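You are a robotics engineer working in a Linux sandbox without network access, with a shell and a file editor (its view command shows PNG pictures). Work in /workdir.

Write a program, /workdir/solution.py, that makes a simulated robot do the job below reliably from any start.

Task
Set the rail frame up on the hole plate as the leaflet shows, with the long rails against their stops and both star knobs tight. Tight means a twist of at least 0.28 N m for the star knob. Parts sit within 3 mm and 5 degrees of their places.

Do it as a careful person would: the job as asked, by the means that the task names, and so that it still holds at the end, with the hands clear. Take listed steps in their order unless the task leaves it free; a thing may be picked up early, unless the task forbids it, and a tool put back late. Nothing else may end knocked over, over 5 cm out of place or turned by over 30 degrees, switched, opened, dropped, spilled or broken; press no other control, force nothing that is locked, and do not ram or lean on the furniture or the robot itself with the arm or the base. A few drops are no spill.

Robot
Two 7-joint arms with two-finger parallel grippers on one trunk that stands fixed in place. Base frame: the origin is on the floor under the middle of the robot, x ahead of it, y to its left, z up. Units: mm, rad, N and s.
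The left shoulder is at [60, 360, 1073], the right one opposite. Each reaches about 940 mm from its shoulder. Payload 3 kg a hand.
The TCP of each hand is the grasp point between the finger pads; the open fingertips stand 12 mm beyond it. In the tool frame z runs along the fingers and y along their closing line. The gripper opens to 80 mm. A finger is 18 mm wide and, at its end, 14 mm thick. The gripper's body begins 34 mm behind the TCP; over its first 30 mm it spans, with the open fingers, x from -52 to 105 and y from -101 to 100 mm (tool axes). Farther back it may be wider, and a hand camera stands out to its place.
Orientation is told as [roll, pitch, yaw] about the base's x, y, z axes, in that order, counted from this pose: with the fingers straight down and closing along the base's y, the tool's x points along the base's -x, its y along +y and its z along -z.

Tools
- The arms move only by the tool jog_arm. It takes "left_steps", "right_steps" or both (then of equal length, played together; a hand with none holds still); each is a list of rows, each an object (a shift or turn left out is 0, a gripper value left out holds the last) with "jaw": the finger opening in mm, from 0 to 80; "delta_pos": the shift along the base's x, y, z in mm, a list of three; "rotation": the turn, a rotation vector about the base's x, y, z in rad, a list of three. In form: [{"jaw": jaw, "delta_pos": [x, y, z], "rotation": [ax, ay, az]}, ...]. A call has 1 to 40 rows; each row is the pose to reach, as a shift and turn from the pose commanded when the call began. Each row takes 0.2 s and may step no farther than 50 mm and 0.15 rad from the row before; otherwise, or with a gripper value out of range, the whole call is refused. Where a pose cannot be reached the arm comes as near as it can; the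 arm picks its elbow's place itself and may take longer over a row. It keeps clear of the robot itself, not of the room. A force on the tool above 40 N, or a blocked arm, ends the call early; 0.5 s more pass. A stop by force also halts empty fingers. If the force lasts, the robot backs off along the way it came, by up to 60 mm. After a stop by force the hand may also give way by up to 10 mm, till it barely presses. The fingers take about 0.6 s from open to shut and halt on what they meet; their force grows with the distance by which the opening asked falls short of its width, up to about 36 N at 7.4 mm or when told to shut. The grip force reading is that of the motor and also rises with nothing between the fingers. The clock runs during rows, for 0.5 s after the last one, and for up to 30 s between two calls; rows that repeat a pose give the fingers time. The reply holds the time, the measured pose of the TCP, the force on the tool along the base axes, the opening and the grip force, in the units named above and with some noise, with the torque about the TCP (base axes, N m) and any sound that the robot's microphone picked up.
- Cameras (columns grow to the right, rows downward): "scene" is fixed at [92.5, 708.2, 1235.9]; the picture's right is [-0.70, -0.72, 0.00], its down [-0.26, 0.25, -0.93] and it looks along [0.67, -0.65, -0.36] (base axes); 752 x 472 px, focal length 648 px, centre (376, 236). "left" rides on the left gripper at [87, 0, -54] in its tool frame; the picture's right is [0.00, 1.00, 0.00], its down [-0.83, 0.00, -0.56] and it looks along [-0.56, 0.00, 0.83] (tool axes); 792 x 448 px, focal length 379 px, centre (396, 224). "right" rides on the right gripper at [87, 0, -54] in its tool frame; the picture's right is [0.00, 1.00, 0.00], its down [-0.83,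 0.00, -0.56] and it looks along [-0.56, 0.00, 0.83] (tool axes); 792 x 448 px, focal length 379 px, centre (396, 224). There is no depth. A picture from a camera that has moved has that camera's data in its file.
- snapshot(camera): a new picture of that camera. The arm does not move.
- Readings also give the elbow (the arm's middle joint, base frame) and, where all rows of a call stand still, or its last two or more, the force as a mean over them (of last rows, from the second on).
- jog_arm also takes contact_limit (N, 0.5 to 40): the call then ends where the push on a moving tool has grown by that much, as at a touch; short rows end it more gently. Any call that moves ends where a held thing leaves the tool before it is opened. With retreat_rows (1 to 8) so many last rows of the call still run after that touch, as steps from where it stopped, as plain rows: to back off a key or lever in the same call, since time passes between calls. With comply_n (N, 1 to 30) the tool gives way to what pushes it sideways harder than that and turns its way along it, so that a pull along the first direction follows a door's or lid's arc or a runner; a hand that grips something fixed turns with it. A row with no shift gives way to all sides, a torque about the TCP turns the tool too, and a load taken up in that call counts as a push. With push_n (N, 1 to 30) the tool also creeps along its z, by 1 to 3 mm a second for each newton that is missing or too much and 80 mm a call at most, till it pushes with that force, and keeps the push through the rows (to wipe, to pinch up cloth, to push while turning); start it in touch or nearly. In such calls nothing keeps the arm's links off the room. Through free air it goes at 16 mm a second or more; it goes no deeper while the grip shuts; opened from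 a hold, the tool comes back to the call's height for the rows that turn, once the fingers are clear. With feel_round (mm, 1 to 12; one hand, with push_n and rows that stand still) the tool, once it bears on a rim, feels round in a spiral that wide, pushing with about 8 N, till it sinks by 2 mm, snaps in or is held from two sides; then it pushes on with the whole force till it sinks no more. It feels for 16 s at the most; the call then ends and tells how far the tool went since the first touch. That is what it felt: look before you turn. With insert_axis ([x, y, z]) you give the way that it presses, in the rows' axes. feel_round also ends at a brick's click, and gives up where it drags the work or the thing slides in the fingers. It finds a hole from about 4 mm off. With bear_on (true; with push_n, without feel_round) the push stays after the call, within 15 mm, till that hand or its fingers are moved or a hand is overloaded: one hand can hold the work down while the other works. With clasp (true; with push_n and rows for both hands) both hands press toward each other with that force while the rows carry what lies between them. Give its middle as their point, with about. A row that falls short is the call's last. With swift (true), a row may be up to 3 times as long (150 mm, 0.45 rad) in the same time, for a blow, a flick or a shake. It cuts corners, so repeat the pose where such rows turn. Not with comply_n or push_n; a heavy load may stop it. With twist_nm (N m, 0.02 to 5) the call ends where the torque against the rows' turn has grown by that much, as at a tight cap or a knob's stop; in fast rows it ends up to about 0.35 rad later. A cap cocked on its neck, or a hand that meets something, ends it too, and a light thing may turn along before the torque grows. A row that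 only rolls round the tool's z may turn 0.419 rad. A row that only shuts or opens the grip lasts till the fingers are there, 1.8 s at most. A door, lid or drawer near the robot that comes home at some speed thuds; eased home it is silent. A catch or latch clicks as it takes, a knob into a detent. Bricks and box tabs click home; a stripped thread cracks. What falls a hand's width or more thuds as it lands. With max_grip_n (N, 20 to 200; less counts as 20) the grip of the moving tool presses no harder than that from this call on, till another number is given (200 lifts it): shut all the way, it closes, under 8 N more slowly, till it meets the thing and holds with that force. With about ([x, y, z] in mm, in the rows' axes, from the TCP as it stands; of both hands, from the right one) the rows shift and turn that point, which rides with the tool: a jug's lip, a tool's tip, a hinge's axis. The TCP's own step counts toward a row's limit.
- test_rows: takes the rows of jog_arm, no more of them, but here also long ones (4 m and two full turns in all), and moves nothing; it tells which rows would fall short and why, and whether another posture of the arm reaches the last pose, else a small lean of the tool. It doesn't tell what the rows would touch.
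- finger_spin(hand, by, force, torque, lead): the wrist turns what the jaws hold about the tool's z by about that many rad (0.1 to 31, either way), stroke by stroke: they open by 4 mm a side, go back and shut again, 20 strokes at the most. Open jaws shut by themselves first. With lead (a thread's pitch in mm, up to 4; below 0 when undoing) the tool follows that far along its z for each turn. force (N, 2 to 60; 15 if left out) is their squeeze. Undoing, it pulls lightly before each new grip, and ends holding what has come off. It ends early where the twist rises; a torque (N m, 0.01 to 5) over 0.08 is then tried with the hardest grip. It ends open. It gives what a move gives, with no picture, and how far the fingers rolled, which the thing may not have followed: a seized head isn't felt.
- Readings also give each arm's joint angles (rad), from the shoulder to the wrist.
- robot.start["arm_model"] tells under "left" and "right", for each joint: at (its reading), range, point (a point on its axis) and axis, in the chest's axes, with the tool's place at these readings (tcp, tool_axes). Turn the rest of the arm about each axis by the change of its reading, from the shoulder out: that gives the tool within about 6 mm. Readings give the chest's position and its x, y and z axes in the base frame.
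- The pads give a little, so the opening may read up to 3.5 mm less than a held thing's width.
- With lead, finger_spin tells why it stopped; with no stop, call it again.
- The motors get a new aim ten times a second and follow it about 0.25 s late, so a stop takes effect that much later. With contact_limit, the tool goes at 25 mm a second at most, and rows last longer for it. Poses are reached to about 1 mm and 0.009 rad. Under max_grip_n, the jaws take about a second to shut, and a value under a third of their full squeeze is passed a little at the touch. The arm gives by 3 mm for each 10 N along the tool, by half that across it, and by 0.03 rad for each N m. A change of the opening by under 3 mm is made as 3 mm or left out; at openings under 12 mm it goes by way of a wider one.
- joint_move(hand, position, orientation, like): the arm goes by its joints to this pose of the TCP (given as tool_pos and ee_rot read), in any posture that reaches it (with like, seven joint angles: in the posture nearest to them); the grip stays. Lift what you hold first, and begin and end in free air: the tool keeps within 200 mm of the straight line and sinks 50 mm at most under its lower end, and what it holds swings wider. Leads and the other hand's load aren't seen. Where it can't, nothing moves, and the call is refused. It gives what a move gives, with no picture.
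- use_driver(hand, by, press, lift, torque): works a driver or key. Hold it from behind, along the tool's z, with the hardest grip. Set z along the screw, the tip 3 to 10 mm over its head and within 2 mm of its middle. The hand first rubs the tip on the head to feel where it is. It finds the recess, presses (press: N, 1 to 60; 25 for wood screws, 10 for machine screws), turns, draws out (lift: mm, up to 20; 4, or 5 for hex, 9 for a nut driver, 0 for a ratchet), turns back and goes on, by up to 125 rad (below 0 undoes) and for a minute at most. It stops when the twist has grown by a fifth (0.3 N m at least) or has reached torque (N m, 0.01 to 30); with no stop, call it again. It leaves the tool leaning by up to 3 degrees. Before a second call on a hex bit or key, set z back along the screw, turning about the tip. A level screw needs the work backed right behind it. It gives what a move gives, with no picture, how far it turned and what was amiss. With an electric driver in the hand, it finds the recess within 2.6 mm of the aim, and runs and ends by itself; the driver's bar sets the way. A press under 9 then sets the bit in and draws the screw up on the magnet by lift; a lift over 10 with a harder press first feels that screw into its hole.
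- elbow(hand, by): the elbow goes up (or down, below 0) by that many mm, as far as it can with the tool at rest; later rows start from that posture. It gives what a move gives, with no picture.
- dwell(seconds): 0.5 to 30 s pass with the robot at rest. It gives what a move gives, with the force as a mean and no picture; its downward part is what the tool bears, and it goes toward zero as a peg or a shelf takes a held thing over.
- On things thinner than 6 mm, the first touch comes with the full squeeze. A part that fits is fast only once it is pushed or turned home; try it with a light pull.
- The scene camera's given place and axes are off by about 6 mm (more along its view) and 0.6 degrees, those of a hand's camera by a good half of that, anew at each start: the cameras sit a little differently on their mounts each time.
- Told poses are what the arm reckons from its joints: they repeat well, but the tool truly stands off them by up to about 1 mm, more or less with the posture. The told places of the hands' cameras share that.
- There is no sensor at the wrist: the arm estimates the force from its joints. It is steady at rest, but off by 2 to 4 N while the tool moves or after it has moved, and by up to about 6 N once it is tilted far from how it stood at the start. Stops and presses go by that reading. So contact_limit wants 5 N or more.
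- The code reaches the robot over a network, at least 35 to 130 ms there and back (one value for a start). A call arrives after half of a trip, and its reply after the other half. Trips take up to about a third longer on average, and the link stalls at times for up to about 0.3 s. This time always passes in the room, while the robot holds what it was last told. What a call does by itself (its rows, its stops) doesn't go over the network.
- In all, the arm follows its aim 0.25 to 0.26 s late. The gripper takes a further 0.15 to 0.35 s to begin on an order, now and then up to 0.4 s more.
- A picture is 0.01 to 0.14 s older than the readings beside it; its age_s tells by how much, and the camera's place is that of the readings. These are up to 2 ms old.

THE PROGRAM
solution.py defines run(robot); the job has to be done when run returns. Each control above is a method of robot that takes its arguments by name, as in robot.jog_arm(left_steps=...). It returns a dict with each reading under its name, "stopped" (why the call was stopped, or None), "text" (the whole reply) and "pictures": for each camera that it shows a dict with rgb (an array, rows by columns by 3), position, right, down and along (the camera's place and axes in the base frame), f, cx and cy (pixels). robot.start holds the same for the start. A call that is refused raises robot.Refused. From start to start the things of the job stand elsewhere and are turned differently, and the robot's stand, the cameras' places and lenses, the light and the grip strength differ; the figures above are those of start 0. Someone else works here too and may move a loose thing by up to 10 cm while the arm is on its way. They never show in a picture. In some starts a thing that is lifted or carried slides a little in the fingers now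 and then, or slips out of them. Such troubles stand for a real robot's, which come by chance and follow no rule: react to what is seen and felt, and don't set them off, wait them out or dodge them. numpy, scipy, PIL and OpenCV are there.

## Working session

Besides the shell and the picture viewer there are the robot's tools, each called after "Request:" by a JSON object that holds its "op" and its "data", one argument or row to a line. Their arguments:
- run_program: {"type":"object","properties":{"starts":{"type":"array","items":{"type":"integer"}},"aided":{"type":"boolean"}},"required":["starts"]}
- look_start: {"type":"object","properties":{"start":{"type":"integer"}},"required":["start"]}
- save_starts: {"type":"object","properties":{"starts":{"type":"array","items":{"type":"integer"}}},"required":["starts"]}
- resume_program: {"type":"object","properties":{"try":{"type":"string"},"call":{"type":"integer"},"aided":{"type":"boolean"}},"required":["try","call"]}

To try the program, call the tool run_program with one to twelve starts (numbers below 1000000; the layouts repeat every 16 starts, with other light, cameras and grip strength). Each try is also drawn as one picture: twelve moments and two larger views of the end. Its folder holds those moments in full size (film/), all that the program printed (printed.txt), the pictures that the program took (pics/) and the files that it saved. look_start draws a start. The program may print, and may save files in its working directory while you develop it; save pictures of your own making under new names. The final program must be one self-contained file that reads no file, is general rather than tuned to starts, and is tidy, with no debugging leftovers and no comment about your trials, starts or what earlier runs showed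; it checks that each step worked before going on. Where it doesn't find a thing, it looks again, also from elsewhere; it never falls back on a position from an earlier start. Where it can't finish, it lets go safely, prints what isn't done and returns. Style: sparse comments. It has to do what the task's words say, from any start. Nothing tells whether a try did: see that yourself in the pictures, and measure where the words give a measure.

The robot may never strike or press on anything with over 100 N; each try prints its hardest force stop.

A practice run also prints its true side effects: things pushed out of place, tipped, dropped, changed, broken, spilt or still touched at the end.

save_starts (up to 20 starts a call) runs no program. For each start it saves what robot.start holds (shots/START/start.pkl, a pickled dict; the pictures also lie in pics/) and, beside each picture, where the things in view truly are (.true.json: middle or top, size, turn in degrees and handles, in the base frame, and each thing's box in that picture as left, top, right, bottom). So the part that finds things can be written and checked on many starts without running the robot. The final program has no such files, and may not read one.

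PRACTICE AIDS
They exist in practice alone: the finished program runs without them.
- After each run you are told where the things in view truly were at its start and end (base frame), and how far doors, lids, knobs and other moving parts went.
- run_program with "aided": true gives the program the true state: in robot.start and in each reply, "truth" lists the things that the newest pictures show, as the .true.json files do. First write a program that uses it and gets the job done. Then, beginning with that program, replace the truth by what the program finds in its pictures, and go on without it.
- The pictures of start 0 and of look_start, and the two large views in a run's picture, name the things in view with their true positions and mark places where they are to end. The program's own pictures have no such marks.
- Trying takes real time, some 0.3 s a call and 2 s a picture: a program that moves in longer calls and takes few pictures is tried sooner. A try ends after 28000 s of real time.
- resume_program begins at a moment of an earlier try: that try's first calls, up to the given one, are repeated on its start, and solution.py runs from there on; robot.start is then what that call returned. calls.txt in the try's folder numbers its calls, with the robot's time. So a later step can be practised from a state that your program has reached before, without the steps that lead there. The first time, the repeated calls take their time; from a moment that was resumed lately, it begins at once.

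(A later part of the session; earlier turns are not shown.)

```bash
cd /workdir && ls src && cat src/c_*.py src/d_*.py
```

```text
a_head.py
b_shapes.py
c_picture.py
d_plate.py
e_fit.py
f_hand.py
g_plan.py
h_cell.py
i_job.py
x_debug.py
y_r2.py
y_r3.py
y_r4.py
y_run.py
# ---------------------------------------------------------------- pictures

CAMERA_ON_TOOL = pose([86.5, 0, -52.8], turn(y=-0.5972) @ turn(z=np.pi / 2))


def finger_boxes(jaw):
    """The two fingers as boxes (low corner, high corner) in the tool frame."""
    half = jaw / 2
    boxes = [([-10, half, -13], [10, half + 14.5, 12]), ([-10.5, half + 2, -36], [10.5, half + 27, -14])]
    return boxes + [([lo[0], -hi[1], lo[2]], [hi[0], -lo[1], hi[2]]) for lo, hi in boxes]


def sample(image, uv):
    flat = np.asarray(uv, np.float32).reshape(-1, 2)
    padded = np.pad(flat, ((0, -len(flat) % 1024 or 1024), (0, 0))).reshape(-1, 1024, 2)
    values = cv2.remap(image, padded, None, cv2.INTER_LINEAR, borderMode=cv2.BORDER_REPLICATE)
    tail = image.shape[2:]
    return values.reshape(-1, *tail)[:len(flat)].reshape(*np.shape(uv)[:-1], *tail)


def edge_tensor(tone):
    gx, gy = (cv2.Sobel(tone, cv2.CV_32F, *order, scale=0.125) for order in ((1, 0), (0, 1)))
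    return np.dstack([(gx * gx).sum(2), (gx * gy).sum(2), (gy * gy).sum(2)])


def edge_strength(tensor, nx, ny):
    """Colour step across the normal (nx, ny), less half of that along the edge."""
    xx, xy, yy = np.moveaxis(tensor, -1, 0)
    across = np.maximum(nx * nx * xx + 2 * nx * ny * xy + ny * ny * yy, 0)
    return np.maximum(np.sqrt(across) - 0.5 * np.sqrt(np.maximum(xx + yy - across, 0)), 0)


class Picture:
    def __init__(self, raw, jaw, mount=np.zeros(6), frame=np.eye(4)):
        self.raw = raw  #D
        self.jaw = jaw
        self.f, self.centre = raw['f'], np.array([raw['cx'], raw['cy']])
        self.size = np.array(raw['rgb'].shape[1::-1])
        axes = np.stack([raw['right'], raw['down'], raw['along']], 1)
        self.told = inverse(frame) @ pose(raw['position'], Rotation.from_matrix(axes).as_matrix())
        self.tool = self.told @ inverse(CAMERA_ON_TOOL)
        self.rgb = cv2.GaussianBlur(raw['rgb'].astype(np.float32), (0, 0), 0.8)
        r, g, b = np.moveaxis(np.log(self.rgb + 20), -1, 0)
        chroma = cv2.GaussianBlur(np.dstack([r - g, b - g]), (0, 0), 0.7)
        self.tone = np.dstack([(r + g + b) / 3, 1.5 * chroma])
        self.tensor, self.linear = edge_tensor(self.tone), edge_tensor(self.rgb)
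        self.grain = np.sqrt(np.median(self.tensor[..., 0] + self.tensor[..., 2]))
        self.correct(mount)
        self.unhidden = np.ones(self.rgb.shape[:2], np.float32)
        for box in finger_boxes(jaw):
            corners = self.project(apply(self.tool, lattice(*zip(*box))))
            cv2.fillConvexPoly(self.unhidden, cv2.convexHull(np.rint(corners).astype(np.int32)), 0.0)
        self.unhidden = cv2.erode(self.unhidden, np.ones((7, 7), np.uint8))

    def correct(self, mount):
        self.camera = self.told @ pose(mount[:3], turn(*mount[3:]))
        self.eye = self.camera[:3, 3]

    def project(self, points):
        q = (points - self.eye) @ self.camera[:3, :3]
        return self.centre + self.f * q[..., :2] / np.maximum(q[..., 2:], 1.0)

    def on_level(self, uv, z):
        rays = np.c_[(uv - self.centre) / self.f, np.ones(len(uv))] @ self.camera[:3, :3].T
        return self.eye + rays * (z - self.eye[2]) / rays[:, 2:]

    def clearness(self, strength):
        return strength ** 2 / (strength ** 2 + (0.006 + self.grain) ** 2)

    def shows(self, points, border=4):
        """Which points lie in the picture and not behind a finger."""
        uv = self.project(points)
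        seen = ((uv > border) & (uv < self.size - 1 - border)).all(-1)
        to_tool = inverse(self.tool)
        eye = apply(to_tool, self.eye)
        step = 1 / (apply(to_tool, points) - eye + 1e-9)
        for lo, hi in finger_boxes(self.jaw):
            a, b = (np.array(lo) - 0.8 - eye) * step, (np.array(hi) + 0.8 - eye) * step
            enter, leave = np.minimum(a, b).max(-1), np.maximum(a, b).min(-1)
            seen &= (enter > leave) | (enter > 1)
        return seen


# ---------------------------------------------------------------- the plate

PITCH = 50.0
HOLES = np.array([[x, y, 0] for x in range(-100, 101, 50) for y in range(-175, 176, 50)
                  if (x, abs(y)) != (0, 75)], float)


def dark_spots(picture):
    grey = picture.rgb.mean(2)
    ground = cv2.medianBlur(grey.astype(np.uint8), 61).astype(np.float32)
    spots = []
    mask = (grey + 3 < 0.68 * (ground + 3)).astype(np.uint8)
    for contour in cv2.findContours(mask, cv2.RETR_EXTERNAL, cv2.CHAIN_APPROX_NONE)[0]:
        area = cv2.contourArea(contour)
        if 20 < area < 2000 and len(contour) > 5:
            middle, (a, b), _ = cv2.fitEllipse(contour)
            if min(a, b) > 0.45 * max(a, b) and area > 0.88 * np.pi * a * b / 4:
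                spots.append(middle)
    return np.array(spots).reshape(-1, 2)


def find_plate(picture):
    """The plate's pose from its hole grid alone; the pitch gives the height."""
    spots = dark_spots(picture)
    if len(spots) < 25:
        return None
    q = picture.on_level(spots, picture.eye[2] - 1)[:, :2] - picture.eye[:2]
    steps = q[:, None] - q
    length = np.linalg.norm(steps, axis=2) + 9 * np.eye(len(q))
    steps = steps[np.abs(length / np.median(length.min(1)) - 1.02) < 0.1]
    yaw = np.angle(np.exp(4j * np.arctan2(steps[:, 1], steps[:, 0])).sum()) / 4
    depth = PITCH / np.linalg.norm(steps, axis=1).mean()
    R = turn(z=yaw)
    q = depth * q @ R[:2, :2]
    middles = (q[:, None] - HOLES[:, :2]).reshape(-1, 2)
    votes = (np.linalg.norm(middles[:, None] - middles, axis=2) < 9).sum(1)
    off = np.linalg.norm(middles - middles[votes.argmax()], axis=1)
    if votes.max() < 28 or votes[off > 25].max() > votes.max() - 3:
        return None
    return pose(picture.eye + R @ np.r_[middles[off < 9].mean(0), -depth], R)


def measure_holes(picture, plate, search):
    """The holes that show as dark discs: their places on the plate and in the picture."""
    angles = np.linspace(0, 2 * np.pi, 40, endpoint=False)
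    ring = np.stack([np.cos(angles), np.sin(angles), 0 * angles], 1)
    design = np.c_[ring[:, :2], np.ones(len(ring))]
    grey = picture.rgb.mean(2)
    found = []
    for hole in HOLES:
        middle, radius = apply(plate, hole), 8.0
        if not picture.shows(middle + 10 * ring).all():
            continue
        for span in (search, 1.5, 1.5):
            radii = radius + np.linspace(-span, span, 61)
            profile = sample(grey, picture.project(middle + ring[:, None] * radii[:, None]))
            rise = np.gradient(cv2.GaussianBlur(profile, (21, 1), 9 / span), axis=1)
            reach, weight = radii[rise.argmax(1)], np.ones(len(ring))
            for _ in range(6):
                x = np.linalg.lstsq(design * weight[:, None], reach * weight, rcond=None)[0]
                miss = design @ x - reach
                weight = 1 / np.sqrt(1 + (miss / 0.2) ** 2)
            middle, radius = middle + [x[0], x[1], 0], x[2]
        if np.mean(np.abs(miss) < 0.35) > 0.7 and 7.3 < radius < 8.7:
            found.append(np.r_[hole, picture.project(middle)])
    found = np.array(found).reshape(-1, 5)
    return found[:, :3], found[:, 3:]


def snap_to_spots(picture, plate):
    """The plate, shifted by less than half a pitch so that its holes meet the dark spots."""
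    spots = picture.on_level(dark_spots(picture), plate[2, 3])
    shifts = (spots[:, None] - apply(plate, HOLES)).reshape(-1, 3)
    shifts = shifts[np.linalg.norm(shifts, axis=1) < 0.4 * PITCH]
    return shifted(plate, np.median(shifts, axis=0)) if len(shifts) > 4 else plate


def calibrate(pictures, plate):
    """The camera's error on its mount, the plate's pose and the median miss in pixels."""
    def plate_at(x):
        return pose(x[6:9], turn(z=x[9]))

    def misses(x):
        rows = []
        for picture, (holes, uv) in zip(pictures, views):
            picture.correct(x[:6])
            rows.append((picture.project(apply(plate_at(x), holes)) - uv).ravel())
        return np.concatenate(rows + [x[:6] / [30, 30, 30, 0.05, 0.05, 0.05]])

    x = np.r_[np.zeros(6), plate[:3, 3], heading(plate)]
    views = [measure_holes(p, snap_to_spots(p, plate), 4.5) for p in pictures]
    for _ in range(2):
        x = least_squares(misses, x, loss='soft_l1', f_scale=0.4, x_scale='jac').x
        miss = np.median(np.abs(misses(x)))
        views = [measure_holes(p, plate_at(x), 2.0) for p in pictures]
    if sum(len(holes) > 7 for holes, _ in views) < 4:
        miss = np.inf
    return x[:6], plate_at(x), miss


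def plate_offset(picture):
    """How far from where it is reckoned the plate appears in one picture."""
    holes, uv = measure_holes(picture, np.eye(4), 2.0)
    if len(holes) < 3:
        return np.zeros(3)
    return np.median(picture.on_level(uv, 0.0) - holes, axis=0)
```

```bash
cd /workdir && cat src/e_*.py src/f_*.py
```

```text
# ---------------------------------------------------------------- finding parts

def resting(slide=20.0, rise=0.6, tip=1e-4):
    """How far a part that lies on something may be from a guess: three shifts, three turns."""
    return np.array([slide, slide, rise, tip, tip, 0.3])


def convincing(shape, score):
    """A long rail's sides match anywhere along it, so it needs a score that its ends must share in."""
    return score > (0.58 if shape is LONG_RAIL else 0.42 if isinstance(shape, Block) else 0.35)


def seen_edges(picture, shape, T, covers=()):
    """A part's visible edge points, with their normals in the picture, pixels to a mm and sides."""
    rows = shape.outline(apply(inverse(T), picture.eye))
    points = apply(T, rows[:, :3])
    step = picture.project(points + rows[:, 3:6] @ T[:3, :3].T) - picture.project(points)
    scale = picture.f / np.maximum((points - picture.eye) @ picture.camera[:3, 2], 1)
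    keep = picture.shows(points) & (np.linalg.norm(step, axis=1) > 0.2 * scale)
    if shape in (PIN, POST) and T[2, 3] < -17 and lean(T) < 0.3:
        keep &= rows[:, 2] >= 20
    for cover in covers:
        back = inverse(cover.pose)
        keep &= ~cover.shape.hides(apply(back, points), apply(back, picture.eye))
    return points[keep], unit(step[keep]) @ [[0, 1], [-1, 0]], scale[keep], rows[keep, 6]


def nearest_edges(picture, uv, normals, reach):
    """For each point, the offset in pixels to the likeliest edge within reach, and its clearness."""
    def strength(tensor, offsets):
        values = sample(tensor, uv[:, None] + normals[:, None] * offsets[..., None])
        return edge_strength(values, normals[:, :1], normals[:, 1:])

    shares = np.linspace(-1, 1, 41)
    profile = strength(picture.tensor, reach[:, None] * shares)
    inner = profile[:, 1:-1]
    clear = picture.clearness(inner) * ((inner >= profile[:, :-2]) & (inner > profile[:, 2:]))
    best = (clear * np.sqrt(inner) * np.exp(-1.2 * shares[1:-1] ** 2)).argmax(1)
    offset = shares[best + 1] * reach
    for _ in range(2):
        fan = offset[:, None] + np.linspace(-1.5, 1.5, 7)
        mass = strength(picture.linear, fan) ** 3 + 1e-9
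        offset = (fan * mass).sum(1) / mass.sum(1)
    return offset, clear[np.arange(len(uv)), best]


def fit(pictures, shape, guess, spread, frame=None, reach=4.0, covers=()):
    """Fits a part's outline; returns its pose and how well the pictures bear it out, from 0 to 1.

    `spread` says how freely it may shift along and turn about the axes of `frame`.
    """
    frame = pose(guess[:3, 3]) if frame is None else frame
    x, T = np.zeros(6), guess
    for span in np.geomspace(reach, 0.8, 6):
        found = []
        for picture in pictures:
            points, normals, scale, sides = seen_edges(picture, shape, T, covers)
            if len(points) < 12:
                continue
            uv, width = picture.project(points), np.maximum(span * scale, 2.5)
            push = np.stack([10 * ((picture.project(points + 0.1 * axis) - uv) * normals).sum(1)
                             for axis in frame[:3, :3].T], 1)
            slope = np.c_[push, np.cross(apply(inverse(frame), points), push)]
            found.append((slope, *nearest_edges(picture, uv, normals, width), width, sides))
        if not found:
            return guess, 0.0
        slope, offset, clear, width, sides = map(np.concatenate, zip(*found))
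        step = np.zeros(6)
        for soft in (1.0, 0.5, 0.3, 0.25, 0.25):
            weight = 0.3 * clear / (1 + ((offset - slope @ step) / (soft * width)) ** 2) ** 2
            normal = slope.T @ (slope * weight[:, None]) + np.diag(spread ** -2.0)
            step = np.linalg.solve(normal, slope.T @ (weight * offset) - x / spread ** 2)
        x = x + step
        T = moved_in(frame, pose(x[:3], turn(*x[3:])), guess)
    support = clear * np.exp(-((offset - slope @ step) / (0.5 * width)) ** 2)
    weakest = min([support[sides == k].mean() for k in range(5) if (sides == k).sum() > 7] + [support.mean()])
    return T, 0.6 * support.mean() + 0.4 * weakest


def locate(pictures, shape, guess, spread, covers=()):
    """Like `fit`, but also tries a knob's lobes at other angles and a long rail farther along itself."""
    guesses = [spun(guess, k * shape.period / 4) for k in range(4)] if shape is KNOB else [guess]
    fits = [fit(pictures, shape, T, spread, covers=covers) for T in guesses]
    if shape is LONG_RAIL and 0.25 < fits[0][1] < 0.65:
        fits += [fit(pictures, shape, fits[0][0] @ pose([along, 0, 0]), spread, covers=covers)
                 for along in range(-57, 58, 6)]
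    return max(fits, key=lambda found: found[1])


def held_at(picture, shape, expected):
    """A held part's pose in the tool frame; it may have slid down or swung between the pads."""
    guess, across = picture.tool @ expected, picture.tool[:3, 1]
    frame = pose(picture.tool[:3, 3], turn(z=np.arctan2(-across[0], across[1])))
    firm, slack = np.array([[0.8, 0.5, 0.8, 0.008, 0.012, 0.008], [0.8, 0.5, 3.0, 0.008, 0.05, 0.008]])
    T, score = fit([picture], shape, guess, firm, frame, reach=2.5)
    first = score  #D
    score += 0.03
    for drop, swing in itertools.product((0, 3, 6, 10, -3), (0, -0.08, 0.08, -0.17, 0.17, -0.28, 0.28)):
        other = moved_in(frame, pose(-drop * UP, turn(y=swing)), guess)
        for reach in (3.0, 1.5):
            other, merit = fit([picture], shape, other, slack, frame, reach)
            if merit < score - 0.15:
                break
        merit -= 0.003 * abs(drop) + 0.1 * abs(swing)
        if merit > score:
            T, score = other, merit
    change = inverse(frame) @ T @ inverse(guess) @ frame  #D
    note('grip', shape.name, change[:3, 3], 1000 * rotvec(change[:3, :3]), round(first, 2), round(score, 2))  #D
    overlay(picture, shape, T, 'grip')  #D
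    return inverse(picture.tool) @ T


def coloured_right(picture, shape, T):
    points = apply(T, shape.skin)
    points = points[picture.shows(points)]
    if len(points) < 0.25 * len(shape.skin):
        return False
    light, red, blue = sample(picture.tone, picture.project(points)).T
    warmth, light = red - blue, light - np.median(picture.tone[::4, ::4, 0])
    if shape.colour is None:
        return True
    if shape.colour == 'blue':
        return np.mean(warmth < -0.5) > 0.3
    if shape.colour == 'orange':
        return np.mean(warmth > 0.55) > 0.25
    lit = {'black': light < 0, 'bright': light > -0.2, 'grey': True}[shape.colour]
    return np.mean((np.abs(warmth) < 0.55) & lit) > 0.65


def top_view(picture, level, cell):
    """Edge clearness in twelve directions on a level, as maps over x and y, and their corner."""
    corners = picture.on_level(np.array([[0, 0], [1, 0], [0, 1], [1, 1]]) * picture.size, level)[:, :2]
    low = np.maximum(corners.min(0), picture.eye[:2] - 420)
    high = np.minimum(corners.max(0), picture.eye[:2] + 420)
    xs, ys = (np.arange(a, b, cell) for a, b in zip(low, high))
    uv = picture.project(lattice(xs, ys, level)).reshape(len(xs), len(ys), 2)
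    by_x, by_y = np.gradient(uv, axis=0), np.gradient(uv, axis=1)
    tensor = sample(cv2.GaussianBlur(picture.tensor, (0, 0), 0.8), uv)
    inside = ((uv > 2) & (uv < picture.size - 3)).all(-1) & (sample(picture.unhidden, uv) > 0.5)
    maps = []
    for angle in np.arange(12) * np.pi / 12:
        along = unit(np.cos(angle) * by_x + np.sin(angle) * by_y).astype(np.float32)
        strength = edge_strength(tensor, along[..., 1], -along[..., 0])
        maps.append(np.where(inside, picture.clearness(0.5 * strength), 0.2))
    return np.array(maps, np.float32), low


def top_matches(picture, shape, rest, count=14):
    """Poses, like `rest` but shifted and turned on its level, at which a part's top matches best."""
    lying = isinstance(shape, Turned) and abs(rest[2, 2]) < 0.9
    cell = 1.5 if shape.length > 50 or lying else 1.0
    rows = shape.outline(apply(inverse(rest), 2000 * UP))
    rows = np.c_[apply(rest, rows[:, :3]), rows[:, 3:6] @ rest[:3, :3].T]
    rows = rows[rows[:, 2] > rows[:, 2].max() - (30 if lying else 5.5 if rest[2, 2] > 0 else 22)]
    rows = rows[::max(1, len(rows) // 60)]
    maps, low = top_view(picture, rows[:, 2].mean(), cell)
    extent = np.linalg.norm(rows[:, :2], axis=1).max()
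    pad = int(extent / cell) + 2
    nx, ny = maps.shape[1:]
    maps = np.pad(maps, ((0, 0), (pad, pad), (pad, pad)), constant_values=0.2)
    best, best_yaw = np.zeros((2, nx, ny), np.float32)
    for yaw in np.arange(0, 2 * np.pi if lying else shape.period + 1e-6, (3.0 if lying else 1.5) * cell / extent):
        places = np.rint(rows[:, :3] @ turn(z=yaw).T / cell).astype(int) + pad
        bins = np.rint((np.arctan2(rows[:, 4], rows[:, 3]) + yaw) * 12 / np.pi).astype(int) % 12
        total = np.zeros((nx, ny), np.float32)
        for (i, j, _), k in zip(places, bins):
            total += maps[k, i:i + nx, j:j + ny]
        best_yaw[total > best] = yaw
        best = np.maximum(best, total)
    peaks = np.argwhere((best == cv2.dilate(best, np.ones((13, 13), np.uint8))) & (best > 0.3 * len(rows)))
    peaks = peaks[np.argsort(-best[tuple(peaks.T)])[:count]]
    return [pose([*(low + cell * at), 0], turn(z=best_yaw[tuple(at)])) @ rest for at in peaks]


def in_view(picture, shape, T):
    return picture.shows(apply(T, shape.cloud)).mean()


def sightings(picture, shape, rests, spread):
    """The parts of one kind that a picture shows, as (pose, score), the surest first."""
    guesses = [T for rest in rests for T in top_matches(picture, shape, rest)]
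    fits = [locate([picture], shape, T, spread) for T in guesses if in_view(picture, shape, T) > 0.7]
    return sorted(((T, score) for T, score in fits if score > 0.3 and coloured_right(picture, shape, T)),
                  key=lambda found: -found[1])


def find_leaflet(picture):
    """Points on the leaflet's leaning board, from where its white foot meets the table."""
    xs, ys = np.arange(120, 300, 2.0), np.arange(-420, 420, 2.0)
    points = lattice(xs, ys, TABLE)
    light = sample(picture.tone, picture.project(points))[:, 0]
    shown = picture.shows(points)
    middle = np.percentile(light[shown], [25, 92]).mean()
    white = (shown & (light > middle)).reshape(len(xs), len(ys))
    foot = np.c_[xs[white.argmax(0)], ys][white.any(0)]
    best = foot[:0]
    for skew in np.arange(-0.4, 0.4, 0.01):
        across = foot @ [1, -skew]
        on_line = np.abs(across[:, None] - across) < 3
        if len(foot) and on_line.sum(1).max() > len(best):
            best = foot[on_line[on_line.sum(1).argmax()]]
    if len(best) < 120:
        return None
    skew, offset = np.polyfit(best[:, 1], best[:, 0], 1)
    ends = np.percentile(best[:, 1], [1, 99])
    half = max(215, 430 - (ends[1] - ends[0]) / 2 - 10)
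    board = lattice(0, np.arange(-half, half, 12), np.arange(0, 280, 10))
    board[:, 0] = 0.553 * board[:, 2]
    return apply(pose([offset + skew * ends.mean(), ends.mean(), TABLE], turn(z=-np.arctan(skew))), board)


# ---------------------------------------------------------------- the hands

HAND_BOXES = [([-21, -102, -100], [21, 102, -34]), ([-53, -23, -85], [-20, 23, -39]),
              ([70, -24, -85], [106, 24, -42]), ([20, -12, -100], [80, 12, -60]),
              ([-55, -55, -260], [55, 55, -90])]
CRUISE = 135.0


def clearance(tool, jaw, cloud, floor=TABLE):
    """The least gap between a hand at this pose and the table or a cloud of points."""
    low, high = np.array(finger_boxes(jaw) + HAND_BOXES, np.float32).transpose(1, 0, 2)
    middle, half = (low + high) / 2, (high - low) / 2
    gap = (apply(tool, middle)[:, 2] - half @ np.abs(tool[2, :3])).min() - floor
    local = apply(inverse(tool), cloud).astype(np.float32)
    for m, h in zip(middle, half):
        gap = (np.abs(local - m) - h).max(1).min(initial=gap)
    return gap


def hand_cloud(tool, jaw):
    fingers = [box_points(*box, 4.0) for box in finger_boxes(jaw)]
    return apply(tool, np.vstack(fingers + [box_points(*box, 13.0) for box in HAND_BOXES]))


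class Hand:
    def __init__(self, robot, name):
        self.robot, self.name = robot, name
        self.side = 1 if name == 'left' else -1
        self.plate = np.eye(4)
        self.mount = np.zeros(6)
        self.bias = np.zeros(3)
        self.reply = robot.start
        self.part = self.grip = self.width = self.source = None

    def read(self, key):
        return self.reply[f'{self.name}_{key}']

    @property
    def tool(self):
        R = Rotation.from_euler('xyz', self.read('ee_rot')).as_matrix() @ FINGERS_DOWN
        return inverse(self.plate) @ pose(np.array(self.read('tool_pos')) - self.bias, R)

    @property
    def shoulder(self):
        return apply(inverse(self.plate), [60.0, 360.0 * self.side, 1073.0])

    def look(self):
        raw = self.robot.snapshot(camera=self.name)['pictures'][self.name]
        picture = Picture(raw, self.read('opening'), self.mount, self.plate)
        self.bias = self.bias + 0.3 * self.plate[:3, :3] @ (self.tool[:3, 3] - picture.tool[:3, 3])
        return picture

    def wrist(self, T):
        """How far the wrist is from the shoulder at a pose, and about how far its last joint is turned."""
        z = T[:3, 2]
        out = T[:3, 3] - 207 * z - self.shoulder
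        radial = out - (out @ z) * z
        stretch = np.hypot(np.linalg.norm(radial) - 88, out @ z)
        roll = self.side * np.arctan2(radial @ T[:3, 1], -radial @ T[:3, 0])
        return stretch, 0.85 + wrap(roll - 0.85)

    def reaches(self, T):
        stretch, roll = self.wrist(T)
        return stretch < 713 and -2.05 < roll < 3.8

    def within_reach(self, T):
        """A pose in free air, drawn toward the shoulder as far as the arm needs."""
        beyond = max(0.0, self.wrist(T)[0] - 712) * (T[2, 3] > CRUISE - 5)
        return shifted(T, 1.2 * beyond * unit((self.shoulder - T[:3, 3]) * [1, 1, 0]))

    def unwound(self, T):
        """A pose as place, yaw and lean, the yaw counted the way that the last joint allows."""
        z = T[:3, 2]
        swing = np.cross(-UP, z)
        swing = unit(swing) * np.arctan2(np.linalg.norm(swing), -z[2])
        yaw = heading(turn(*-swing) @ T[:3, :3] @ FINGERS_DOWN)
        out = T[:3, 3] - self.shoulder
        about = np.arctan2(out[1], out[0]) - self.side * self.wrist(T)[1]
        yaw = about + wrap(yaw - about)
        return np.r_[T[:3, 3], yaw, (turn(z=-yaw) @ swing)[:2]]

    def call(self, control, **arguments):
        self.reply = getattr(self.robot, control)(**arguments)
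        log_call(self, control, arguments)  #D
        stopped = self.reply['stopped']
        if self.part and (self.read('opening') < 8 or 'left the tool' in (stopped or '')):
            part, self.part = self.part, None
            part.seen = self.tool
            raise Setback(f'the {part.shape.name} slipped out of the fingers')
        return stopped

    def play(self, rows, **options):
        return self.call('jog_arm', **{f'{self.name}_steps': rows}, **options)

    def move(self, *poses, step=45.0, jaw=None, **options):
        """Goes through the poses in straight lines; returns why it stopped short, if it did."""
        start = self.tool
        stations = [self.unwound(T) for T in (start, *poses)]
        rows = []
        for a, b in zip(stations, stations[1:]):
            angle = abs(b[3] - a[3]) + np.linalg.norm(b[4:] - a[4:])
            way = np.linalg.norm(b[:3] - a[:3])
            count = int(max(way / step, angle / 0.125, (way + 140 * angle) / 45)) + 1
            shares = np.arange(1, count + 1) / count
            if count > 2 and step > 10:
                shares = np.r_[0.5, np.arange(1.5, count), count] / count
            for share in shares:
                x = a + share * (b - a)
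                rows.append(self.within_reach(pose(x[:3], turn(z=x[3]) @ turn(x[4], x[5]) @ FINGERS_DOWN)))
        rows.append(rows[-1])
        to_base = self.plate[:3, :3]
        while rows:
            batch, rows = rows[:40], rows[40:]
            steps = [{'delta_pos': (to_base @ (T[:3, 3] - start[:3, 3])).tolist(),
                      'rotation': (to_base @ rotvec(T[:3, :3] @ start[:3, :3].T)).tolist(),
                      **({} if jaw is None else {'jaw': float(jaw)})} for T in batch]
            stopped = self.play(steps, **options)
            start = batch[-1]
            if stopped or self.miss(start) > 10 or askew(self.tool, start) > 0.1:
                return stopped or 'out of reach'
        return None

    def miss(self, T):
        return np.linalg.norm(self.tool[:3, 3] - T[:3, 3])

    def settle(self, T, within=0.6):
        for _ in range(3):
            self.move(T, step=10)
            if apart(self.tool, T) < within and askew(self.tool, T) < 0.008:
                break

    def travel(self, T, jaw=None):
        """Goes to a pose by way of a height that clears everything on the table."""
        T = self.within_reach(T)
        for _ in range(2):
            here = self.tool
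            near = apart(here, T) < 12 and askew(here, T) < 0.15
            way = [] if near else [raised(P, CRUISE - P[2, 3]) for P in (here, T) if P[2, 3] < CRUISE - 5]
            if way and here[2, 3] < CRUISE - 5 and jaw is not None:
                self.move(way.pop(0))
            stopped = self.move(*way, T, jaw=jaw)
            if not stopped and self.miss(T) < 4:
                return
            if stopped not in (None, 'out of reach'):
                break
        raise Setback(f'the {self.name} hand did not get where it was sent')

    def feel_to(self, T, step=5.0, force=9.0):
        """Moves gently till it is there or touches something; returns how far it is from the pose."""
        for _ in range(3):
            before = self.miss(T)
            if not self.move(T, step=step, contact_limit=force) or not 1.5 < self.miss(T) < before - 1.5:
                break
        return self.miss(T)

    def set_jaw(self, jaw):
        self.play([{'jaw': float(jaw)}] * 2)
        return self.read('opening')

    def park(self):
        T = pose([-310, 490 * self.side, 260], aim(self.side * -0.9, 0.1))
        if self.miss(T) > 20:
            self.travel(T)
```

```bash
cd /workdir && cat src/g_plan.py src/h_cell.py src/x_debug.py src/y_run.py
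```

```text
# ---------------------------------------------------------------- grips

class Grip:
    """A way to hold a part: `tool` is the tool's pose in the part's frame."""

    def __init__(self, width, height, tilt, along=0.0, roll=0.0, yaw=0.0, back=0.0, cost=0.0):
        self.width, self.cost, self.jaw, self.square = width, cost, width + 11, not roll
        self.tool = drawn_back(pose([along, 0, height], turn(x=roll) @ aim(yaw, tilt)), back)


def graded(**choices):
    """Every mix of the choices, each given best first, at a cost that grows with its rank."""
    choices = {key: np.atleast_1d(values) for key, values in choices.items()}
    ranks = itertools.product(*(range(len(values)) for values in choices.values()))
    return [Grip(cost=0.4 * sum(rank), **{key: choices[key][i] for key, i in zip(choices, rank)}) for rank in ranks]


GRIPS = {
    PIN: graded(width=25, height=[48, 52], tilt=[0.42, 0.3, 0.58]),
    POST: graded(width=22, height=58, tilt=[0.42, 0.3, 0.58]),
    WASHER: graded(width=30, height=[9, 12, 15], tilt=[0.3, 0.15, 0.45, 0]),
    KNOB: graded(width=41.5, height=[29, 33], tilt=[0.0, 0.2, 0.4], yaw=np.pi / 2),
    BAR: graded(width=25, height=[14, 17], tilt=[0.3, 0.4, 0.15]),
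    SHORT_RAIL: graded(width=40, height=[28, 32], tilt=[0.36, 0.25, 0.48], along=[-12, -22, -32, 12, 25],
                       roll=[0, 0.1, -0.1, 0.2, -0.2]),
    LONG_RAIL: graded(width=40, height=[28, 31], tilt=[0.2, 0.46, 0.56], along=[0, 10, -10, 20, -20]),
}

# A fallen part is taken so that its usual grip stays free for the other hand.
QUARTER = np.pi / 2
SIDEWAYS = [sign * tilt for tilt in (1.57, 1.3, 1.85, 1.05, 2.1, 2.6, 2.9) for sign in (-1, 1)]
FALLEN_GRIPS = {
    PIN: graded(width=15.7, height=8, tilt=SIDEWAYS, back=[3, 6]) + graded(width=25, height=26, tilt=SIDEWAYS, back=4),
    POST: graded(width=15.7, height=8, tilt=SIDEWAYS, back=[3, 6]) + graded(width=26, height=24, tilt=SIDEWAYS, back=4),
    KNOB: graded(width=22, height=[6, 3], tilt=SIDEWAYS, back=[2, 5]),
    SHORT_RAIL: graded(width=30, height=15, tilt=[0.2, 0.4], along=38, roll=[QUARTER, -QUARTER], back=8),
    LONG_RAIL: graded(width=30, height=15, tilt=[0.2, 0.4], along=[55, -75], roll=[QUARTER, -QUARTER], back=8),
}
END_GRIPS = {shape: graded(width=shape.height, height=shape.height / 2, tilt=0, roll=[QUARTER, -QUARTER], back=[4, 7])
             for shape in (PIN, POST, KNOB)}


def spins(shape, grip):
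    """The turns about its own axis that leave a part feeling the same to the fingers."""
    step = np.pi if isinstance(shape, Block) else shape.period / 2 if grip.width > 40 and shape.period else 0.16
    return np.arange(0, 2 * np.pi - 0.01, step)


def pose_cost(hand, tool, jaw, cloud):
    if tool[2, 2] > -0.5 or not hand.reaches(tool):
        return np.inf
    gap = min(clearance(tool, jaw, cloud), clearance(raised(tool, 22), jaw, cloud) + 1)
    stretch, roll = hand.wrist(tool)
    awkward = 0.25 * abs(roll - 2.8) + 5 * max(0, roll - 3.55) + 0.05 * max(0, stretch - 695) + 2 * abs(tool[2, 1])
    return np.inf if gap < 0.5 else awkward + 0.3 * max(0, 4.5 - gap) ** 2


def best_tool(hand, where, shape, grip, cloud):
    """The cheapest of the like poses in which a hand can hold a part, with its cost."""
    options = (spun(where, angle) @ grip.tool for angle in spins(shape, grip))
    return min(((pose_cost(hand, T, grip.jaw, cloud), T) for T in options), key=lambda option: option[0])


def meeting(giver, taker, cloud):
    """Where two hands can pass a part: (giver's tool, taker's tool, taker's grip), or None."""
    shape, held = giver.part.shape, inverse(giver.grip)
    body = hand_cloud(held, giver.width + 11)
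    best, least = None, np.inf
    for grip in (grip for grip in GRIPS[shape] if grip.square):
        for angle in spins(shape, grip)[::1 if shape.period else 2]:
            tool = spun(np.eye(4), angle) @ grip.tool
            gap = min(clearance(drawn_back(tool, way), grip.jaw, body, floor=-np.inf) for way in (0, 20))
            between = held[:3, 2] @ tool[:3, 2]
            cost = grip.cost + 0.3 * max(0, 6 - gap) ** 2 - 3 * between
            if gap < 1 or cost > least:
                continue
            down, across = unit(held[:3, 2] + tool[:3, 2]), giver.side * unit(tool[:3, 2] - held[:3, 2])
            for yaw in (0, 0.35, -0.35, 0.7, -0.7):
                R = turn(z=yaw) @ turn(y=-0.2) @ np.array([np.cross(down, across), across, -down])
                tools = [pose([-70, 0, 175], R) @ T for T in (held, tool)]
                rolls = [hand.wrist(T)[1] for hand, T in zip((giver, taker), tools)]
                total = cost + abs(yaw) + sum(0.3 * (roll - 0.85) ** 2 for roll in rolls)
                if total < least and all(hand.reaches(T) and clearance(T, 60, cloud) > 10
                                         for hand, T in zip((giver, taker), tools)):
                    best, least = (*tools, tool, grip), total
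    return best


# ---------------------------------------------------------------- knowing where things are

KIT = {LONG_RAIL: 2, SHORT_RAIL: 2, BAR: 2, WASHER: 2, PIN: 6, POST: 1, KNOB: 2, RACK: 1}
STORED_AT = {PIN: TABLE + 6, POST: TABLE + 6, BAR: TABLE + 10, WASHER: TABLE + 10}
STUDS = [pose([0, 75, 0]), pose([0, -75, 0])]


class Bench:
    """The two hands, and what their cameras have shown of the things on the table."""

    def __init__(self, robot):
        self.robot = robot
        self.left, self.right = Hand(robot, 'left'), Hand(robot, 'right')
        self.parts = [Part(shape) for shape, count in KIT.items() for _ in range(count)]
        self.fixtures = [Part(PLATE, pose(TABLE * UP))] + [Part(STUD, T) for T in STUDS]
        self.leaflet = np.zeros((0, 3))

    def other(self, hand):
        return self.left if hand is self.right else self.right

    def known(self, but=None):
        return [part for part in self.fixtures + self.parts if part.pose is not None and part is not but]

    def cloud(self, around, but=None, also=(), reach=170):
        clouds = [apply(part.pose, part.shape.cloud) for part in self.known(but) + list(also)]
        points = np.vstack(clouds + [self.leaflet])
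        return points[np.linalg.norm(points[:, :2] - around[:2, 3], axis=1) < reach]

    def covers(self, T, but):
        """The things that may hide a part at T from above."""
        return [part for part in self.known(but) if part.shape not in (PLATE, RACK)
                and apart(part.pose, T) < (part.shape.length + but.shape.length) / 2 + 25
                and part.pose[2, 3] + part.shape.height > T[2, 3] + 3]

    def overlaps(self, shape, T, but=None):
        points = apply(T, shape.cloud)
        for part in self.known(but):
            if part.shape is shape and apart(part.pose, T) < 0.7 * shape.width:
                return True
            if part.shape is not STUD and not {shape, part.shape} & {PIN, POST}:
                if (part.shape.depth(apply(inverse(part.pose), points - 3 * UP)) > 2.5).sum() > 2:
                    return True
        return False

    def room(self, part, T):
        """The gap that a part would leave at T to the other things that reach its height."""
        points = apply(inverse(T), self.cloud(T, but=part, reach=part.shape.length / 2 + 50))
        points = np.abs(points[points[:, 2] > (21 if part.shape in (PIN, POST) else 1), :2])
        return (points - [part.shape.length / 2, part.shape.width / 2]).max(1).min(initial=50)

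    def find_plate(self):
        left, right = self.left, self.right
        left.move(pose([470, 470, 1030], aim(np.pi, 0)))
        for x, y, z in ((560, -110, 1060), (600, -20, 1100), (520, -200, 1080), (620, 60, 1060)):
            right.move(pose([x, y, z], aim(np.pi, 0)))
            plate = find_plate(right.look())
            if plate is not None:
                left.plate, right.plate = plate, plate
                return
        raise Trouble('the hole plate was not found')

    def calibrate(self, hand):
        side, pictures = hand.side, []
        for y in (110, 70):
            for x, z, yaw, tilt in ((-90, 190, np.pi, 0), (-60, 135, np.pi - side * 0.7, -0.15), (-60, 150, side * 1.6, 0),
                                    (-20, 160, side * 0.6, 0.15), (0, 160, -side * 0.2, 0.45), (10, 110, -side * 0.2, 0.35)):
                hand.move(pose([x, side * y, z], aim(yaw, tilt)))
                pictures.append(hand.look())
            mount, plate, miss = calibrate(pictures, np.eye(4))
            if miss < 0.5:
                hand.mount, hand.plate = mount, hand.plate @ plate
                note('CAL', hand.name, mount.round(5).tolist(), hand.plate[:3, 3].round(2).tolist(), round(heading(hand.plate), 5), round(miss, 2))  #D
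                return
        raise Trouble(f'the {hand.name} camera could not be calibrated on the plate')

    def overview(self, hand, x, y, tilt=0.5, height=190):
        hand.travel(pose([x, y, height], aim(0, tilt)), jaw=80)
        return hand.look()

    def spot(self, picture, first=None):
        """Gives the parts whose places are not known those that a picture shows."""
        for shape in KIT:
            missing = [part for part in self.parts if part.shape is shape and part.pose is None]
            missing.sort(key=lambda part: part is first)
            for T, score in sightings(picture, shape, STORED_AT.get(shape, TABLE)) if missing else ():
                if missing and score > 0.45 and not self.overlaps(shape, T):
                    missing.pop().pose = T
                    note('spot', shape.name, T[:3, 3], round(score, 2))  #D

    def survey(self):
        self.find_plate()
        for hand in (self.right, self.left):
            self.calibrate(hand)
            for y in (0, 90, -90) if hand is self.right else ():
                board = find_leaflet(self.overview(hand, 10, y - 30, 0.8))
                if board is not None:
                    self.leaflet = board
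                    note('leaflet', board[0], board[-28])  #D
                    break
            for x, y in ((30, 350), (-110, 350), (-200, 190)):
                self.spot(self.overview(hand, x, y * hand.side))
            if hand is self.right:
                hand.park()

    def search(self, part, near):
        """Looks for a part, first round the place where it was, then all over the table."""
        part.pose = part.seen = None
        places = sorted(itertools.product((40, -80, -200), (-470, -310, -150, 0, 150, 310, 470)),
                        key=lambda xy: np.hypot(xy[0] + 30 - near[0, 3], xy[1] - near[1, 3]))
        for x, y in places:
            hand = self.left if y > 0 else self.right
            self.other(hand).park()
            picture = self.overview(hand, x, y)
            for other in self.parts:
                if other.pose is not None and not other.placed and in_view(picture, other.shape, other.pose) > 0.95:
                    if not self.refind(picture, other):
                        other.pose = None
            self.spot(picture, first=part)
            if part.pose is not None:
                return
        raise Trouble(f'a {part.shape.name} was not found')

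    def refind(self, picture, part):
        """Measures a part anew; false if the picture does not show it where it was."""
        T, score = fit([picture], part.shape, part.pose, resting(part.shape), covers=self.covers(part.pose, part))
        found = score > 0.33 and coloured_right(picture, part.shape, T)
        note('refind', part.shape.name, T[:3, 3], T[:3, 3] - part.pose[:3, 3], round(score, 2), found)  #D
        if score < 0.6: overlay(picture, part.shape, T, 'refind')  #D
        if found:
            part.pose = T
        return found


import os, pickle, time
np.set_printoptions(precision=2, suppress=True, linewidth=200)
LOG = open('log.txt', 'w')
COUNT = [0]


def note(*things):
    print(*things, file=LOG, flush=True)


def log_call(hand, control, arguments):
    r = hand.reply
    rows = arguments.get(hand.name + '_steps', [])
    opts = {k: v for k, v in arguments.items() if not k.endswith('_steps') and k != 'hand'}
    note('  %.1f' % r['clock'], hand.name[0], control[:3], len(rows), opts or '', hand.tool[:3, 3], 'F', hand.read('wrist_force'),
         'jaw', hand.read('opening'), hand.read('grip_force'), r['stopped'] or '', r.get('sound') or '')
    if control != 'jog_arm' or r['stopped'] or 'feel_round' in opts or any(w in r['text'] for w in ('short', 'thud', 'click', 'heard')):
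        note('     TEXT', ' | '.join(l for l in r['text'].split('\n') if not l.startswith(('left_', 'right_', 'chest', 'clock', 'truth')))[:600])


def log_truth(reply):
    for t in reply.get('truth') or []:
        if isinstance(t, dict) and 'centre' in t:
            note('   TRUTH', t['name'], np.array(t['centre']) - [780, -20, 768], t.get('yaw'), t.get('size'))


def overlay(picture, shape, T, tag):
    im = cv2.resize((255 * (picture.raw['rgb'] / 255) ** 0.7).astype(np.uint8), None, fx=1.5, fy=1.5, interpolation=cv2.INTER_CUBIC)
    for u in (picture.project(seen_edges(picture, shape, T)[0]) + 0.5) * 1.5 - 0.5:
        cv2.circle(im, (int(round(u[0] * 16)), int(round(u[1] * 16))), 10, (255, 0, 255), -1, cv2.LINE_AA, 4)
    COUNT[0] += 1
    name = 'o%03d_%s_%s' % (COUNT[0], tag, shape.name.split()[0])
    cv2.imwrite(name + '.jpg', im[..., ::-1])
    pickle.dump(dict(raw=picture.raw, jaw=picture.jaw, camera=picture.camera, tool=picture.tool, T=T, shape=shape.name), open(name + '.pkl', 'wb'))
    note('    ', name)


def save_state(job, name):
    state = dict(hands={h.name: (h.plate, h.mount, h.bias) for h in (job.left, job.right)}, leaflet=job.leaflet,
                 parts=[(p.pose, p.placed) for p in job.parts])
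    pickle.dump(state, open('state_%s.pkl' % name, 'wb'))
    note('STATE', name, job.robot.dwell(seconds=0.5)['clock'])


def load_state(job, path):
    state = pickle.load(open(path, 'rb'))
    for h in (job.left, job.right):
        h.plate, h.mount, h.bias = state['hands'][h.name]
    job.leaflet = state['leaflet']
    for p, (T, placed) in zip(job.parts, state['parts']):
        p.pose, p.placed = T, placed




def run(robot):
    job = Job(robot)
    steps = job.steps()
    try:
        while steps:
            note('STEP', steps[0][0], round(job.right.reply['clock']), round(job.left.reply['clock']))
            job.persist(*steps[0][1:])
            save_state(job, '%02d' % (len(job.steps()) - len(steps)))
            steps.pop(0)
    except Trouble as e:
        print('TROUBLE', steps[0][0], e)
        [log_truth(robot.snapshot(camera=c)) for c in ('left','right','scene')]
    print(round(time.process_time()))
```

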